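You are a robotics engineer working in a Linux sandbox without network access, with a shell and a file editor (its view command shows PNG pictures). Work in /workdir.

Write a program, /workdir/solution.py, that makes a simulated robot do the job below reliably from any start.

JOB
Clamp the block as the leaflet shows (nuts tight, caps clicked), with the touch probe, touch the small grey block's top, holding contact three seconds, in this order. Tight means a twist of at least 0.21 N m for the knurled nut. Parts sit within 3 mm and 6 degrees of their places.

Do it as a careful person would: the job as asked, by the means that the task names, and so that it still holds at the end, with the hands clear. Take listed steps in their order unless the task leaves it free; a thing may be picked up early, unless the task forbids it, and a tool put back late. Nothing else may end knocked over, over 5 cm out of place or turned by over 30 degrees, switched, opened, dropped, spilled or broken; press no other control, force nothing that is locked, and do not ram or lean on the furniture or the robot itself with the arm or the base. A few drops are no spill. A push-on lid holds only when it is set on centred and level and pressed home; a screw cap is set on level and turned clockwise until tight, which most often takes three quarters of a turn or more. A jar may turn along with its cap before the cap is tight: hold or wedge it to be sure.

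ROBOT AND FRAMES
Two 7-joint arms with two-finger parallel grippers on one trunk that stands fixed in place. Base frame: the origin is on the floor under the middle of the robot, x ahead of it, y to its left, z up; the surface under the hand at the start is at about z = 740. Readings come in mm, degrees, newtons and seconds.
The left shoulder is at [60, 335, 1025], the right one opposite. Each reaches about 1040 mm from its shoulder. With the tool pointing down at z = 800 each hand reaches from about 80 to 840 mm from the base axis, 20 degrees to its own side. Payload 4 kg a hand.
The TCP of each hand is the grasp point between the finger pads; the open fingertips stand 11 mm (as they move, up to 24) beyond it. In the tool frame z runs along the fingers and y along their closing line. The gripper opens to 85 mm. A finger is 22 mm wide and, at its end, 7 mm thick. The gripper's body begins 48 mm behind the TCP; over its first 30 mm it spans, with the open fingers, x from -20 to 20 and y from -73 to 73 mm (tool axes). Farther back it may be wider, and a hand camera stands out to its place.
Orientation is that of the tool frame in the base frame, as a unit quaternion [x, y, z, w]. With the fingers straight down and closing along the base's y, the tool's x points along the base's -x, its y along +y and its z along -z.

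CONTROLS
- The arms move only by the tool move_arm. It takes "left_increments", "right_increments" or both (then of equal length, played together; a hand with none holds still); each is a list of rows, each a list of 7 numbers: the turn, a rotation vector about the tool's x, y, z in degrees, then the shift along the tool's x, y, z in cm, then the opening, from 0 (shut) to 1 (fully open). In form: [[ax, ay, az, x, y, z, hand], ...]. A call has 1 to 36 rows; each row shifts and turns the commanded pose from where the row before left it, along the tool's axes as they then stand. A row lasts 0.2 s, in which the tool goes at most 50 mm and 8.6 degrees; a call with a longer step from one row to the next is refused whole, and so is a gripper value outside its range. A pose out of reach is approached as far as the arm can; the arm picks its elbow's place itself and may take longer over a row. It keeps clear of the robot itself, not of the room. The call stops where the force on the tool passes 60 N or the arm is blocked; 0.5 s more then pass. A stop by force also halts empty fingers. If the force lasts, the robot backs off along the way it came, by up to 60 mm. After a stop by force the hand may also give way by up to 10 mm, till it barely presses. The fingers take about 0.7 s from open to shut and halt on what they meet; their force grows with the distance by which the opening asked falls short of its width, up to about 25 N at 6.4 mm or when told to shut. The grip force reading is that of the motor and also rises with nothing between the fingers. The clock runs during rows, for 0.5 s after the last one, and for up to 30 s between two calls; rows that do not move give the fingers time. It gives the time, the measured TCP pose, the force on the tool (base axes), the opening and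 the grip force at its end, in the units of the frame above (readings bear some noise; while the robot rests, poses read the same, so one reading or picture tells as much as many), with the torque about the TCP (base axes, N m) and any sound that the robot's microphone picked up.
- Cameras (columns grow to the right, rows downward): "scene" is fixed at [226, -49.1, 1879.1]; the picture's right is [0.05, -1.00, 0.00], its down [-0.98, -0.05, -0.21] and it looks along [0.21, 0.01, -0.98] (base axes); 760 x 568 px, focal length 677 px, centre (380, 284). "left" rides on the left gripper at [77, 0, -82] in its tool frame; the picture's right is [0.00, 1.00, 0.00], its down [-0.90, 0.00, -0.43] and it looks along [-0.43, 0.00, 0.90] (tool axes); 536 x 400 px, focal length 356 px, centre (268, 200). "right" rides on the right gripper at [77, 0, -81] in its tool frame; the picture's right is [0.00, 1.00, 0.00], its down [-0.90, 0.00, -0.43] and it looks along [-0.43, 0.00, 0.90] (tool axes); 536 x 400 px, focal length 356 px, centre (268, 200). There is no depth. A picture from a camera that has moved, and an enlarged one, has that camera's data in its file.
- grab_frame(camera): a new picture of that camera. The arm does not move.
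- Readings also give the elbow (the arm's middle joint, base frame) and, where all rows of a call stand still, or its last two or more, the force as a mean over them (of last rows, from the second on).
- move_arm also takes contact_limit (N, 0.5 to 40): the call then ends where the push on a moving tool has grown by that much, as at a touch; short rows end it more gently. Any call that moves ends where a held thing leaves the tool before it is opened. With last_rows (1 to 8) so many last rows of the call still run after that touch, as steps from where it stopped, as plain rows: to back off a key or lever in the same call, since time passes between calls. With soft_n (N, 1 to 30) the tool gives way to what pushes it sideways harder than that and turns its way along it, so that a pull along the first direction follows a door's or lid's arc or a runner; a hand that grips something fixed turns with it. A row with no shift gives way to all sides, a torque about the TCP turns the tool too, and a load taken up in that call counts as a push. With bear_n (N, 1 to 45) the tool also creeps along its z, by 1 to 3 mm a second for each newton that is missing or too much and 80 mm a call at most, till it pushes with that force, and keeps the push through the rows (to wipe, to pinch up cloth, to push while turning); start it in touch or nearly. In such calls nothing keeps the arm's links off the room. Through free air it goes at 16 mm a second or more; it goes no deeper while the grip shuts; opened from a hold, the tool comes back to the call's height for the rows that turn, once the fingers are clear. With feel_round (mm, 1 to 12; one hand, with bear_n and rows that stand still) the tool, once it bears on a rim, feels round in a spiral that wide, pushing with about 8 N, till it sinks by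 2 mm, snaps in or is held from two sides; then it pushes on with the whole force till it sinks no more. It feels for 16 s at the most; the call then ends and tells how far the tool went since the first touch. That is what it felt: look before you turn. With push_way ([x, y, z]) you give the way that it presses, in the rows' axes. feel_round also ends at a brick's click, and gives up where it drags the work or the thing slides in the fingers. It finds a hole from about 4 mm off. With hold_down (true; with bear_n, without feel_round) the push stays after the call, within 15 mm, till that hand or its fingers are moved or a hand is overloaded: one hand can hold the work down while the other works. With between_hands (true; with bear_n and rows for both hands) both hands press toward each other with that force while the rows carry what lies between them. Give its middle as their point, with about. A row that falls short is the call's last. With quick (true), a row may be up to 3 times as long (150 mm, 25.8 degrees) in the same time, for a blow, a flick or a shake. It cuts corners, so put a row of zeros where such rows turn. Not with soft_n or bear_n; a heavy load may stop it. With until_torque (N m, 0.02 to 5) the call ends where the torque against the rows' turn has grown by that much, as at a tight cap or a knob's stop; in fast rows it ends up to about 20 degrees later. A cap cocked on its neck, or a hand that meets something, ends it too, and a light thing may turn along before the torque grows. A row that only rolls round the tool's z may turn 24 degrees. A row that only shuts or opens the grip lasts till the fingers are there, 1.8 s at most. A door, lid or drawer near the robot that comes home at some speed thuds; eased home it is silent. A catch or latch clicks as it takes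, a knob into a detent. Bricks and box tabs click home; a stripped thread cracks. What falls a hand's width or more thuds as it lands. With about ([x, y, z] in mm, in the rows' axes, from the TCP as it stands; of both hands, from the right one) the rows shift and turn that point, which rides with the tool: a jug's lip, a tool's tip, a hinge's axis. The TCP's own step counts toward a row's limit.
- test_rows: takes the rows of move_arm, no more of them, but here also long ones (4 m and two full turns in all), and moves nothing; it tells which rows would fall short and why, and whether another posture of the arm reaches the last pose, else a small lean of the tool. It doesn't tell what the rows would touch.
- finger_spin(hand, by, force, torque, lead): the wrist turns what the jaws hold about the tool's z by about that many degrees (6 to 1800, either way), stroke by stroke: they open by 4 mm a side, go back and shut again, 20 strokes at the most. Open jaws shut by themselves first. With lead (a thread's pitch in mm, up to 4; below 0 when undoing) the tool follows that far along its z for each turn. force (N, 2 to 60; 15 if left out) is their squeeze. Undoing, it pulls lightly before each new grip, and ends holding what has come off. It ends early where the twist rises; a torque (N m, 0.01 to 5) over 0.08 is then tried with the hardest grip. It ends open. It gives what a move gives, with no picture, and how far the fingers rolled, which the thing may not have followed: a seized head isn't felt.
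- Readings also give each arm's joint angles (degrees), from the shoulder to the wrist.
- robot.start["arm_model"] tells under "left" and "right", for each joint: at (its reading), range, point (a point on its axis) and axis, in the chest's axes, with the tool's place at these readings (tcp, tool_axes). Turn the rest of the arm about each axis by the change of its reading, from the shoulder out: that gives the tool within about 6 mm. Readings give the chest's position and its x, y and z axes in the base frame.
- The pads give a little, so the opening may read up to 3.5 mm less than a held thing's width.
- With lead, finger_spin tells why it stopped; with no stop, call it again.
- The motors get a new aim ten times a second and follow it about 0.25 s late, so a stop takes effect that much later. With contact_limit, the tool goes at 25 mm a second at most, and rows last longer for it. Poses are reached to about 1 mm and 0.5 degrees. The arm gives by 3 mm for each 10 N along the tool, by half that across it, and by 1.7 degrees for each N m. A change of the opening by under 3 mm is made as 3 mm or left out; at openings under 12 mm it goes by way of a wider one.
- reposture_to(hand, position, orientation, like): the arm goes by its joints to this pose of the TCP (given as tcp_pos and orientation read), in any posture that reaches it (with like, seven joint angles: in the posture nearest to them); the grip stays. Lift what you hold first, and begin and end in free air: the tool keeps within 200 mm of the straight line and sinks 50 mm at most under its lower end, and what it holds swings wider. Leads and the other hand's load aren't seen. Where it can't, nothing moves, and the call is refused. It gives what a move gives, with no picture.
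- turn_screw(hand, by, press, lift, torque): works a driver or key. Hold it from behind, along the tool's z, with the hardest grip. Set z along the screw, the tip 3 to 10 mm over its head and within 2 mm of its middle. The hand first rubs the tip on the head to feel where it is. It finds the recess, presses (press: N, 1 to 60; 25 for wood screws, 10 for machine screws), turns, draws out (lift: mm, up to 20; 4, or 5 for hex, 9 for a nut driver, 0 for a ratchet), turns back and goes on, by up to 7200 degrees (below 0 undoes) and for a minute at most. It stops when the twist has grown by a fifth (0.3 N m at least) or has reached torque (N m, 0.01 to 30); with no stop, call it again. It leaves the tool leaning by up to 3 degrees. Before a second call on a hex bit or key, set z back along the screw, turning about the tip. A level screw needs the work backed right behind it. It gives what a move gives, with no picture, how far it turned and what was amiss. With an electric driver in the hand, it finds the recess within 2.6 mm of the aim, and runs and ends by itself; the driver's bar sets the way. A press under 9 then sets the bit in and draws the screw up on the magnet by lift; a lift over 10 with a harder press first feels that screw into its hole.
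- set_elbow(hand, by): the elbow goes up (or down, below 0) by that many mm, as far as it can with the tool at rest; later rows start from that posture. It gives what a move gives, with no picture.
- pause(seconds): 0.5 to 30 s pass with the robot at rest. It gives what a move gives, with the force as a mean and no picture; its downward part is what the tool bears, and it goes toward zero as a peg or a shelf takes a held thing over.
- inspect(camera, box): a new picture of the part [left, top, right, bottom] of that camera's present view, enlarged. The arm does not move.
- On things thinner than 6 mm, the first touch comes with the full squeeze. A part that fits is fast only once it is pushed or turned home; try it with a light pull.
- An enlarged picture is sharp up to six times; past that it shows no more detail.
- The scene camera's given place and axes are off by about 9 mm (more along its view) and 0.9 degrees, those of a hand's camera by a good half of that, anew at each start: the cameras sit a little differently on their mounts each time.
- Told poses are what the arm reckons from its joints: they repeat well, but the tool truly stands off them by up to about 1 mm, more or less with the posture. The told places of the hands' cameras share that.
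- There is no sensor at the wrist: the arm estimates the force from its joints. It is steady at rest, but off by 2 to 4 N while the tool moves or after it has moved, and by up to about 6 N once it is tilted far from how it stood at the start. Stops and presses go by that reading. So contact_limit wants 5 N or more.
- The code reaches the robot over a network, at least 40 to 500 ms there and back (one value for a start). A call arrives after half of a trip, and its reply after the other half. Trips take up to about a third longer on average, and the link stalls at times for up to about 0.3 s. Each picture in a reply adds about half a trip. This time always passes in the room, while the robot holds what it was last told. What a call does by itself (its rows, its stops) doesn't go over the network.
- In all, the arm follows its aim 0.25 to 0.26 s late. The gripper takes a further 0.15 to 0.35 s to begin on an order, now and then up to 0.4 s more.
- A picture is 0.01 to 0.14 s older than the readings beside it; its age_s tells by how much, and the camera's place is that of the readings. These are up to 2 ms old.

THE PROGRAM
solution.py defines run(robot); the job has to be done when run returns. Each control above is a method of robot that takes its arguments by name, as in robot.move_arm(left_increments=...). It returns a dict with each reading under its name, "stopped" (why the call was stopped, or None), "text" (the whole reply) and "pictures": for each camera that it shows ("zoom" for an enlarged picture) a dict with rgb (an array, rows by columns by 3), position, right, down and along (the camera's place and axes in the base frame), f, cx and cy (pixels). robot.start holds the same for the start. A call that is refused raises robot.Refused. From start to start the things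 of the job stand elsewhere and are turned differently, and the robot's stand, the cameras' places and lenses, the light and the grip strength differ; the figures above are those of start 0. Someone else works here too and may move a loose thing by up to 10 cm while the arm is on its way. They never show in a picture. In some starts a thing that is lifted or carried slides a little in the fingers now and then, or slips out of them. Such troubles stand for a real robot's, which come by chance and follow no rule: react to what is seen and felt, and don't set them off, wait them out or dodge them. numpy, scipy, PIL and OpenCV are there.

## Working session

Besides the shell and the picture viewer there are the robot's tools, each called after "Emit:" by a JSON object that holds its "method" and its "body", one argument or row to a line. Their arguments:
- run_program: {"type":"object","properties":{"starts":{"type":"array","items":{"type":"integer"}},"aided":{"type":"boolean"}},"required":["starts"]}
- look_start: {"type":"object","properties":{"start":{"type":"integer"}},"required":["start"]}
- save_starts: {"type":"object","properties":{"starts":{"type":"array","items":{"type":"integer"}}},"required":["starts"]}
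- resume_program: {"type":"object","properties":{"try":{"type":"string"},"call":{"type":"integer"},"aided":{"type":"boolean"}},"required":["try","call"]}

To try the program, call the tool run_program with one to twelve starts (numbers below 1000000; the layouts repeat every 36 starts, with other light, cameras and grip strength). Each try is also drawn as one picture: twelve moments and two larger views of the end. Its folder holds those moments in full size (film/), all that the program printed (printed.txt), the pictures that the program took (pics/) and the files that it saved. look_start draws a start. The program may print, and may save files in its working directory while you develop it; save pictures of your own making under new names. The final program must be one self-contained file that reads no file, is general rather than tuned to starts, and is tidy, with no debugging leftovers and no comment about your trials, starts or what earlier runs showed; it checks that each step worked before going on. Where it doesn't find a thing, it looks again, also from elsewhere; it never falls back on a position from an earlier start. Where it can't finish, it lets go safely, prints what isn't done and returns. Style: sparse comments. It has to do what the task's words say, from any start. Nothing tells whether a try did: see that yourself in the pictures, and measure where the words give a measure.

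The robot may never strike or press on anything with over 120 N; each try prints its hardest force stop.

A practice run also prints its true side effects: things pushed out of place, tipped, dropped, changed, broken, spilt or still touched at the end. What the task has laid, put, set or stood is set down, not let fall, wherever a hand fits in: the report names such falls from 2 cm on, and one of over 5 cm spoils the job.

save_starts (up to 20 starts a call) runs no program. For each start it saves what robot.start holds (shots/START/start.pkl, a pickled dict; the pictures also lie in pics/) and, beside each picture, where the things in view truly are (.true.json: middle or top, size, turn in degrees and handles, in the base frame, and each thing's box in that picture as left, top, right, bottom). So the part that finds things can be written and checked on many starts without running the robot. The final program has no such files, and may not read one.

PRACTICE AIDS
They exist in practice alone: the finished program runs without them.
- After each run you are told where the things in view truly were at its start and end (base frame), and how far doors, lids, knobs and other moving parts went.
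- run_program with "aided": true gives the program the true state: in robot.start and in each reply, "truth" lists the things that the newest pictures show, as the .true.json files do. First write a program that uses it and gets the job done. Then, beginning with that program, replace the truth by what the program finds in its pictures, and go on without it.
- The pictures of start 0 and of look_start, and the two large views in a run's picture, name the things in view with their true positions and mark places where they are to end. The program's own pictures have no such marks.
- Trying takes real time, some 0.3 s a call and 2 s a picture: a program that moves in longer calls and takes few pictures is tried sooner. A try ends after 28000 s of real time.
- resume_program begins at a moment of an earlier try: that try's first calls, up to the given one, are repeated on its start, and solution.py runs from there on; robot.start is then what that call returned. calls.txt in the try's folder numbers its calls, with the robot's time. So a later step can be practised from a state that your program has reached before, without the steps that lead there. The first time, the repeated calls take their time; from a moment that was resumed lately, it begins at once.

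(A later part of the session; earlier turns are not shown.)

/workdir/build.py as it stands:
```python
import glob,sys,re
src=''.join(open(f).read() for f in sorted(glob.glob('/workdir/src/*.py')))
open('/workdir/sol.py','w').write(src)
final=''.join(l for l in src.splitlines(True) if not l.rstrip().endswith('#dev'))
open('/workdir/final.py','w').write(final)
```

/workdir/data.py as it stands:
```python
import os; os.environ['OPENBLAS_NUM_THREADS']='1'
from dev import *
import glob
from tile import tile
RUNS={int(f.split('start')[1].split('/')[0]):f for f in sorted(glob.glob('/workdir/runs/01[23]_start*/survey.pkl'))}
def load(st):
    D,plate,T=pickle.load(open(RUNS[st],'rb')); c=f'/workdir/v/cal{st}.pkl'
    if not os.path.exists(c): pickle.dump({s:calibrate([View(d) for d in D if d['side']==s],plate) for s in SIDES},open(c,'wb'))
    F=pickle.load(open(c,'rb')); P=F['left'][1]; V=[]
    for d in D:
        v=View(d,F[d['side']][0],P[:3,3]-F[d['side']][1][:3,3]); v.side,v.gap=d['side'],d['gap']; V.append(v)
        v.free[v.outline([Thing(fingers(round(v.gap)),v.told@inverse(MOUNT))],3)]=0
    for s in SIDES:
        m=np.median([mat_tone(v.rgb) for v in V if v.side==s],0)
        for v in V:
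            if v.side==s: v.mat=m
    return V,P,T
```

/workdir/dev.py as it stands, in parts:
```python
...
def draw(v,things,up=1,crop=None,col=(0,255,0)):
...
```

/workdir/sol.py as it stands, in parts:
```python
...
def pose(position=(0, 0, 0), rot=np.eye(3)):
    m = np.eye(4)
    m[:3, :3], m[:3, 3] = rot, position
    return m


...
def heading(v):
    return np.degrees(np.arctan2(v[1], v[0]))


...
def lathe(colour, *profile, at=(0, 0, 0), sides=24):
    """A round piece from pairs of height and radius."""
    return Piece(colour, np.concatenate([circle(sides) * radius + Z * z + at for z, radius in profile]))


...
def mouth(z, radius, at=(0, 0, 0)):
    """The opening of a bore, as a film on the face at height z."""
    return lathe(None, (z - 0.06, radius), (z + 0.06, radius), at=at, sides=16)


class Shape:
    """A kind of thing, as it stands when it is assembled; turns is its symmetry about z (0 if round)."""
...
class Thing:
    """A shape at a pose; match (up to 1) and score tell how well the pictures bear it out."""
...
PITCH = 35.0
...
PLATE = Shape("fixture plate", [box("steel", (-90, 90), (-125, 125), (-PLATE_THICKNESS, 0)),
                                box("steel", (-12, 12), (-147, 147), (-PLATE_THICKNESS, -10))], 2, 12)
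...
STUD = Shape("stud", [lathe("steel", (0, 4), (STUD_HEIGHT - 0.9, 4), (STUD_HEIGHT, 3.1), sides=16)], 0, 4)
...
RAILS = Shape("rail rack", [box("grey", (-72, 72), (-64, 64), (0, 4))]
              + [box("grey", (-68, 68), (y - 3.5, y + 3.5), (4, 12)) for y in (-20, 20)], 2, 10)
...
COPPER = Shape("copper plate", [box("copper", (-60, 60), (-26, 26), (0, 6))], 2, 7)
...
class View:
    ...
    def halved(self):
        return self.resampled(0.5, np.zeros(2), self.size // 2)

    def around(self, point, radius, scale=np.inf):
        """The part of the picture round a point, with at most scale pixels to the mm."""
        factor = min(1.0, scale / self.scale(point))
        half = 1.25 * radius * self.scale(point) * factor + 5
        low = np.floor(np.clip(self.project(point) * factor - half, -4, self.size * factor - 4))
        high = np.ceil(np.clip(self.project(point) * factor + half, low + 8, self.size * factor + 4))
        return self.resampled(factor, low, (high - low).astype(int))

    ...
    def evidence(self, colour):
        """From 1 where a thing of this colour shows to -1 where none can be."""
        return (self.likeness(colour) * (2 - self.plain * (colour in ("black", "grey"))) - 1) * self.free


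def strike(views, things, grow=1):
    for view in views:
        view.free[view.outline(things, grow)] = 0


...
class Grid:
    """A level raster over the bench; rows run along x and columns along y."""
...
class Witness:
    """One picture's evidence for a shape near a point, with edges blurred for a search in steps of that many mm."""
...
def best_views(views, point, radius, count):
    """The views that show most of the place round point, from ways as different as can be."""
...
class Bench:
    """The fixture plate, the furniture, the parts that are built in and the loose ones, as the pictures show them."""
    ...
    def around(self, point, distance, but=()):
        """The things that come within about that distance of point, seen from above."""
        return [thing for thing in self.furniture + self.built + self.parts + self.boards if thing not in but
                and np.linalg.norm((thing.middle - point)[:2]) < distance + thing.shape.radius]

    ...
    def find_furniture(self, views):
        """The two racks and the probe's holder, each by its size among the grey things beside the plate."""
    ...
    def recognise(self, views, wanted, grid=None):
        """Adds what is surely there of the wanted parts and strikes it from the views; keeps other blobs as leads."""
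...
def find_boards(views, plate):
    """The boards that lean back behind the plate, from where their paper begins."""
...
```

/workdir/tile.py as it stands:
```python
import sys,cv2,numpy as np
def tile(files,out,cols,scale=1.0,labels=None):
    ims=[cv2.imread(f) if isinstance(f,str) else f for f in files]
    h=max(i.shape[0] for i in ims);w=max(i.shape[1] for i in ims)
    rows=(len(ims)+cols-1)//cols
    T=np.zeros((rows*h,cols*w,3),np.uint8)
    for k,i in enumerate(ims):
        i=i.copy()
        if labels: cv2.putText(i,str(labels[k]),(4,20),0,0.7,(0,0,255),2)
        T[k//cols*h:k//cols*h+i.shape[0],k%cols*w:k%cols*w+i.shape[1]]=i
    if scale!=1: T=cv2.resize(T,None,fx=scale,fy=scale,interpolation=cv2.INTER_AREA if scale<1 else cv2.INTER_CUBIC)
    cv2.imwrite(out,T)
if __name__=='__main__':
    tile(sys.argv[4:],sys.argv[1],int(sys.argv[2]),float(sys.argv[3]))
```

```bash
cd /workdir; cp -r src bak/src_2320; for s in 0 1 2 3 5 6; do ./lg 015_start$s | grep ' confirm ' | sed -E 's/.*confirm <([a-z]+) .* m(-?[0-9.]+)> \[([^]]*)\].*/\1 \2 \3/' ; done | awk '{n[$1]++; m[$1]=m[$1]" "$2"("$5")"} END {for(k in n) print k, m[k]}'; python3 build.py; python3 t14.py 0 19 15 22 | cut -c1-400
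```

```text
cap  0.46(4.85)
nut  0.60(0.39) 0.65(-0.47) 0.68(-0.14) 0.71(0.31) 0.64(0.14) 0.68(-0.18) 0.67(-0.19) 0.62(0.03) 0.65(-0.06) 0.60(0.11)
washer  0.58(-0.3) 0.76(-0.53) 0.57(0.14) 0.68(0.28) 0.57(0.27) 0.70(0.51) 0.59(0.7) 0.72(0.55) 0.60(0.01) 0.70(0.05)
block  0.47(-1.12) 0.41(-0.7) 0.43(-0.16) 0.41(0.36) 0.46(-0.23) 0.45(-0.29)
plate  0.71(-0.78) 0.73(-0.79) 0.76(-0.6) 0.72(-0.71) 0.72(-0.72) 0.76(-0.59)
bush  0.58(-0.1) 0.53(0.85) 0.53(-0.35) 0.62(-0.49) 0.53(-0.57) 0.63(-0.95) 0.53(-0.25) 0.57(-0.69) 0.56(-0.56) 0.63(1.04) 0.51(-0.87) 0.60(-0.73)
pin  0.69(-0.59) 0.65(-0.66) 0.68(-0.61) 0.70(-0.66) 0.67(-0.02) 0.65(-0.79) 0.67(-0.4) 0.61(0.25) 0.68(0.19) 0.69(-0.26) 0.67(-0.04) 0.68(-0.29) 0.68(-0.04) 0.68(-0.02) 0.67(-0.02) 0.68(-0.31) 0.67(-0.19) 0.66(-0.72) 0.67(-0.) 0.67(-0.22) 0.68(-0.56) 0.68(-0.46) 0.72(-0.46) 0.64(0.22)
clamp  0.67(-0.53) 0.72(-0.67) 0.75(-0.12) 0.38(7.92) 0.75(-0.24) 0.68(-0.2) 0.73(0.3) 0.69(-0.26) 0.73(0.52) 0.69(-0.57)
post  0.76(-0.42) 0.75(-0.26) 0.75(-0.36) 0.75(0.09) 0.76(0.44) 0.76(0.11) 0.75(-0.38) 0.76(-0.55) 0.76(-0.33) 0.75(0.06) 0.75(1.13)
0: furn [('parts', [-3, 240], 0.65), ('rail ', [-17, -218], 0.63), ('probe', [-45, -320], 0.67)] boards 3 (12.9s, 0.0s)  [block t3 lead 0 0.92] [cap t0 lead 0 0.94] lack block1 cap1
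19: furn [('parts', [-3, 240], 0.65), ('probe', [-45, -320], 0.57)] boards 3 (15.3s, 0.0s)  [block t16 lead 0 0.86] [post t180 lead 0 0.89] [cap t90 lead 0 1.05] [nut t90 lead 0 0.68] lack block1 post1 cap2 nut1
15: furn [('parts', [-3, 240], 0.6), ('rail ', [-18, -218], 0.64), ('probe', [-45, -320], 0.67)] boards 3 (20.9s, 0.0s)  [pin t90 lead 0 0.65] [block t0 lead 0 1.03] [post t180 lead 0 1.01] [nut t0 lead NONE [513.0, 305.0, 766.0]] lack block1 post1 cap1 nut1 pin1
22: furn [('parts', [-3, 240], 0.66), ('rail ', [-18, -218], 0.48), ('probe', [-45, -320], 0.62)] boards 3 (17.8s, 0.0s)  [block t14 lead 0 0.77] [nut t33 lead 0 1.01] [cap t0 lead 0 1.10] lack block1 cap1 nut1
```

View /workdir/v/a.png

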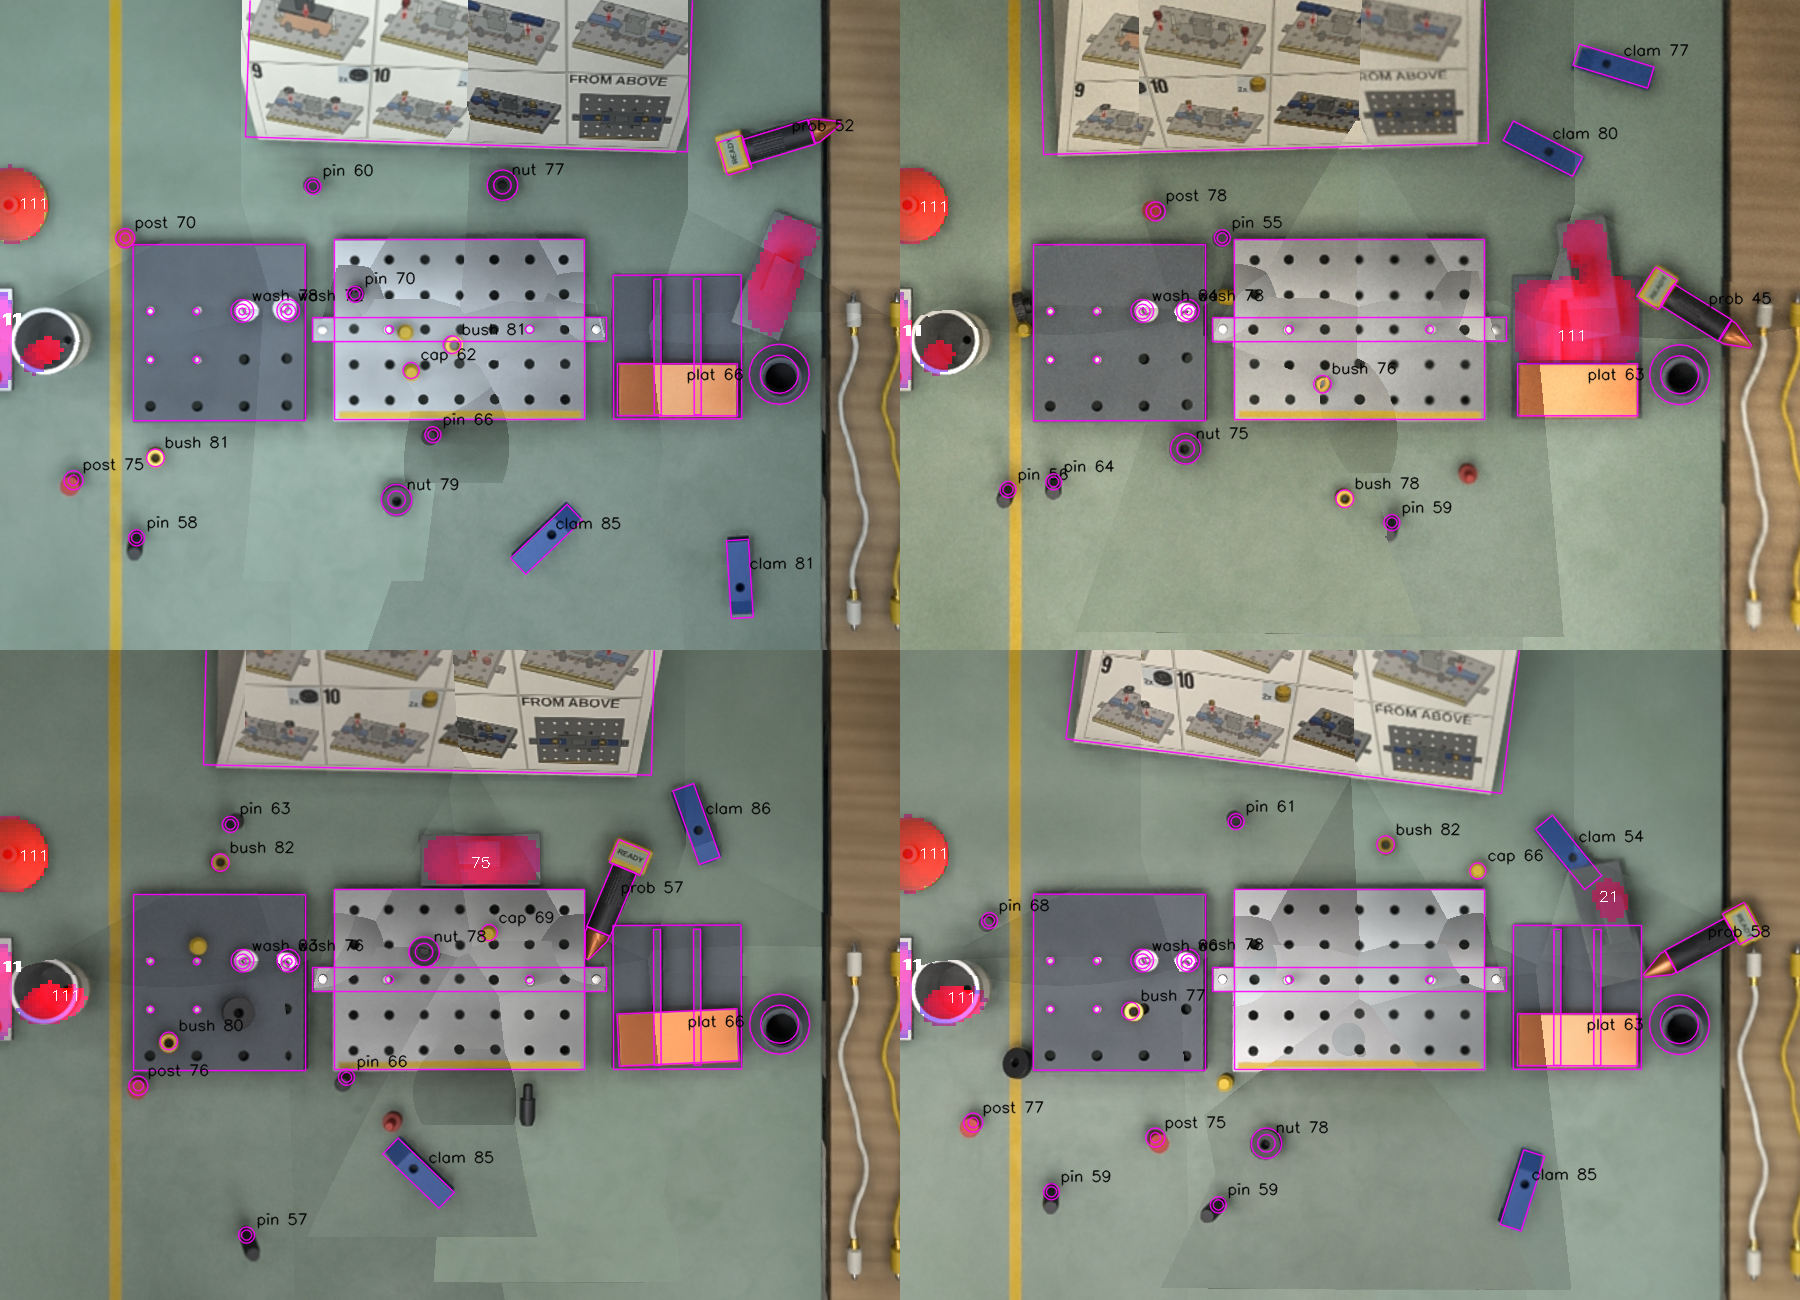

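```bash
cd /workdir; ./lg 015_start2 200 | awk '$1>=328 && $1<=372'; cat > t19.py <<'E'
from data import *
CAN=Shape("can",[lathe("steel",(0,28),(96,28)),mouth(96,24)],0,7)
ims=[]
for st in (0,15):
    V,P,T=load(st); t=Thing(CAN,P@pose((-10,390,-18)))
    for v in best_views(V,t.middle,40,5): ims.append(draw(v,[t],crop=(t.middle,80,300)))
tile(ims,'v/a.png',5)
E
python3 t19.py
```

```text
329 516 confirm <clamp [644.1, 157.3, 775.8] t0 h-89 m0.75> [-0.57 0.06 -0.12] [n041]
329 516 hop 11.7 right grip 0 c0.0 <clamp [749.0, -200.5, 746.0] t0 h-56 m0.84> (c1.5 yaw-56 tilt0 open33 rise0.0) -> <clamp [644.7, 3.2, 775.9] t0 h89 m1.00> (c0.2 yaw89 tilt0 open33 rise0.0) 
332 523 sight <clamp [749.1, -200.2, 746.0] t0 h-56 m0.76> [0.08 0.32 -0. ] [n042]
334 526 down None [-0.29 0.39 0.58] [0.9 -1.4 -0.7] 
335 528 shut 22.1 22 [-0.19 0.29 1.08] [0.6 -1.2 -0.3] 
340 539 load 0.65 0.65 [0.02 -0.22 0.05] [-0.02 0.1 0.04] 22.1 [n043]
341 539 plate error [0.15 -0.15 -0.08] (np.float64(0.5175546078031907), np.float64(0.5964184560088144)) [29.3, 60.1, -1.6, 41.4, 1.6, 78.3, 60.0] 
342 541 over [0.03 0.29 50.97] [0.5 0.1 -1.3] 
343 543 feed None [0.33 0.59 41.77] [0.4 -0.4 -1.4] 
344 546 feed STOP13 touch[0.43 0.59 13.87] [-0.7 -1.9 0.9] 
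349 550 confirm <clamp [644.7, 2.9, 783.8] t0 h90 m0.38> [0.07 -0.31 7.92] [n044]
349 550 == checkpoint 349 
349 550 hop 14.5 left grip 0 c2.9 <washer [663.6, 297.1, 767.1] t0 h-76 m0.82> (c0.8 yaw0 tilt0 open34 rise0.0) -> <washer [644.7, 150.2, 783.8] t0 h0 m1.00> (c0.9 yaw0 tilt0 open34 rise0.0) 
352 558 sight <washer [663.5, 296.1, 767.1] t0 h-49 m0.79> [-0.07 -0.99 -0. ] [n045]
354 561 down None [0.66 0.21 -0.16] [-0.2 -1.8 2.1] 
355 562 shut 22.8 22.6 [0.76 0.21 -0.56] [-0.5 -1.9 2.4] 
360 567 load 0.47 0.47 [0.82 0.55 -0.26] [-0. -0.45 0. ] 22.8 [n046]
361 567 plate error [-0.27 -0.61 -0.17] (np.float64(1.1531211193019895), np.float64(0.2806902870644474)) [3.3, 54.3, -32.0, 62.0, 27.2, 70.6, -32.8] 
362 569 over [-0.21 0.33 38.87] [-0.3 -1.3 2. ] 
363 571 feed None [0.49 0.23 29.57] [0.5 -0.6 1.9] 
364 574 feed None [-0.11 0.33 2.77] [-0.2 -0.5 1.2] 
365 575 feed None [0.49 0.03 0.17] [-0.7 -0.3 5.2] 
370 580 confirm <washer [644.5, 149.8, 783.9] t0 h127 m0.57> [-0.16 -0.41 0.14] [n047]
370 580 hop 14.5 left grip 0 c2.9 <washer [663.6, 251.1, 767.1] t0 h-97 m0.79> (c0.8 yaw-14 tilt0 open34 rise0.0) -> <washer [644.7, 10.2, 783.8] t0 h0 m1.00> (c0.9 yaw-45 tilt0 open34 rise0.0) 
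372 582 sight <washer [663.5, 250.4, 767.1] t0 h-91 m0.78> [-0.01 -0.7 -0. ] [n048]
```

View /workdir/v/a.png

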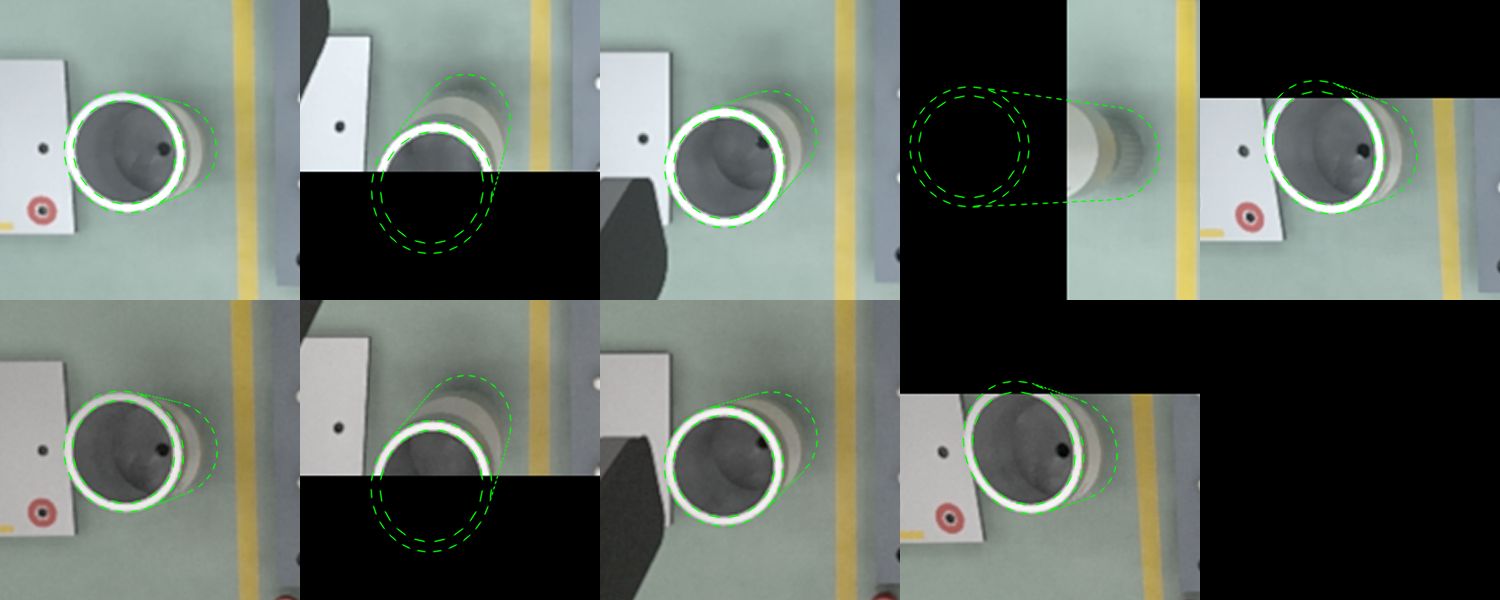

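```bash
cd /workdir; python3 - <<'E'
import rig; from rig import *
ims=[]
for n in (43,44,49,50):
    V,T,p,tag=load('runs/015_start2/n/%03d.pkl'%n); print(n,tag)
    ims.append(draw(V[0],T,crop=(p,55,420)))
tile(ims,'v/a.png',4)
E
./lg 015_start2 200 | awk '$1>=372 && $1<=392'
```

```text
43 load
44 confirm
49 load
50 confirm
372 582 sight <washer [663.5, 250.4, 767.1] t0 h-91 m0.78> [-0.01 -0.7 -0. ] [n048]
374 585 down None [0.25 -0.32 -0.09] [-1.1 -0.5 0.9] 
375 586 shut 22.1 22.6 [0.35 -0.42 -0.19] [-0.9 -1. 0.6] 
380 591 load 0.4 0.4 [0.6 0.09 -0.16] [0. -0.33 0. ] 22.1 [n049]
381 591 plate error [-0.14 -0.41 0.19] (np.float64(0.5263384336515119), np.float64(0.13401815574920928)) [16.8, 63.8, -40.3, 43.3, 36.0, 81.4, 1.6] 
382 593 over [0.53 1.21 39.36] [0.4 -1.8 1.4] 
383 595 feed None [0.23 0.31 30.46] [-0.1 -1.4 1.7] 
384 598 feed None [-0.27 0.21 3.56] [-0.3 -1.4 1.9] 
385 600 feed None [0.03 -0.09 0.76] [-1.2 -0.2 5.7] 
390 604 confirm <washer [643.9, 9.7, 784.1] t0 h100 m0.68> [-0.77 -0.52 0.28] [n050]
390 604 == checkpoint 390 
390 604 hop 10.0 left grip 0 c0.0 <nut [404.7, 60.1, 748.0] t0 h0 m1.00> (c0.0 yaw-45 tilt0 open42 rise0.0) -> <nut [644.7, 150.2, 793.8] t0 h0 m1.00> (c0.0 yaw-14 tilt0 open42 rise0.0) 
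392 607 sight <nut [404.9, 60.2, 748.0] t0 h-142 m0.70> [0.26 0.13 0. ] [n051]
```

View /workdir/v/a.png

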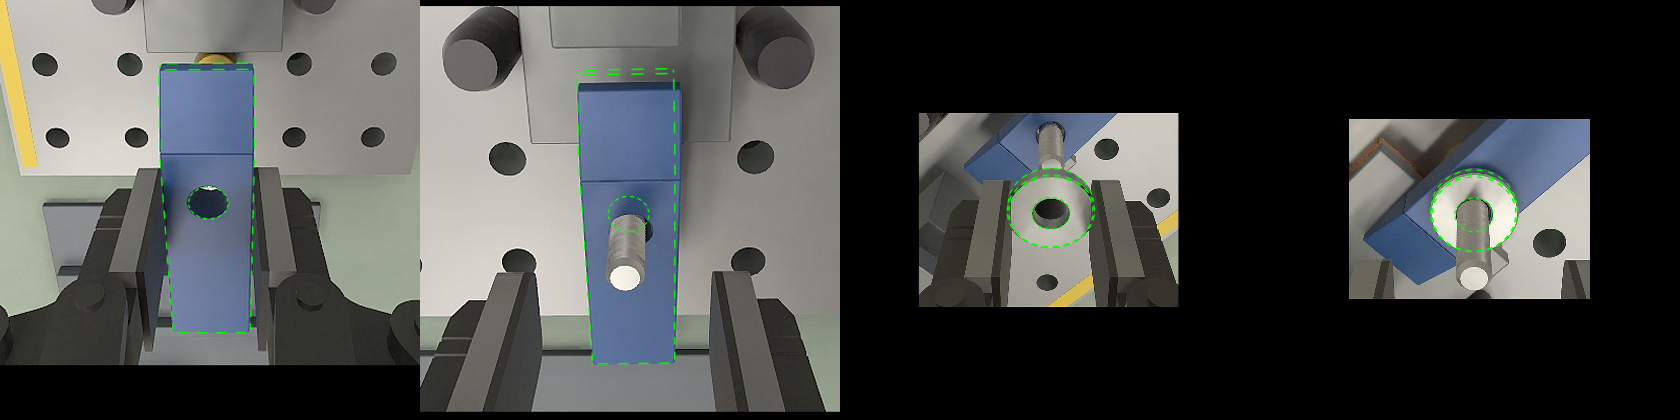

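```bash
cd /workdir; cat > t20.py <<'E'
from data import *
import sol
V,P,T=load(19)
B=Bench.__new__(Bench); plate=P
B.plate=P; centre=P[:2,3]
B.area = Grid((max(centre[0] - 340, 240), centre[1] - 400), centre + (330, 440), 3.0)
B.furniture = [Thing(PLATE, plate)] + [Thing(STUD, plate @ pose((0, 2 * PITCH * way, 0))) for way in (1, -1)]
B.boards = find_boards([view.halved() for view in V], plate); B.parts, B.built, B.leads = [], [], []
strike(V,B.boards); B.recognise(V,{COPPER:1})
oj=sol.judge
def j(t,w,o=()):
    r=oj(t,w,o); print(t.shape.name,t.middle-P[:3,3],heading(t.pose[:3,0]),r.match); return r
sol.judge=j
B.find_furniture(V)
t=Thing(RAILS,P@pose((-18,-218,-18))); ch=best_views(V,t.middle,.6*RAILS.radius,4); j(t,[Witness(v,RAILS,t.middle,2) for v in ch])
tile([draw(v,[t],crop=(t.middle,130,400)) for v in ch]+[cv2.resize((np.clip(v.around(t.middle,110).evidence('grey')*127+128,0,255)).astype(np.uint8)[...,None].repeat(3,2),(400,400)) for v in ch],'v/a.png',4)
E
python3 t20.py
```

```text
parts rack [ -3.19 239.93  -9.4 ] 0.024496509485196126 0.6530141845920489
rail rack [ -17.59 -217.93  -12.4 ] -0.1898183967152789 0.2659335236465709
rail rack [-56.   414.72 -12.4 ] 0.09441278850502206 -0.22844327853801125
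rail rack [-31.7  460.78 -12.4 ] 0.35433840594827054 -0.2536911378880344
rail rack [-24.04 422.81 -12.4 ] 90.07829501963796 -0.19931061411688208
rail rack [-23.81 422.81 -12.4 ] 90.07611253105587 -0.21423363788488672
probe holder [ -45.24 -320.09    8.6 ] 0.6925877649871572 0.5660668140017995
rail rack [ -17.72 -218.02  -12.  ] 0.07444487741587943 0.2554149975848151
```

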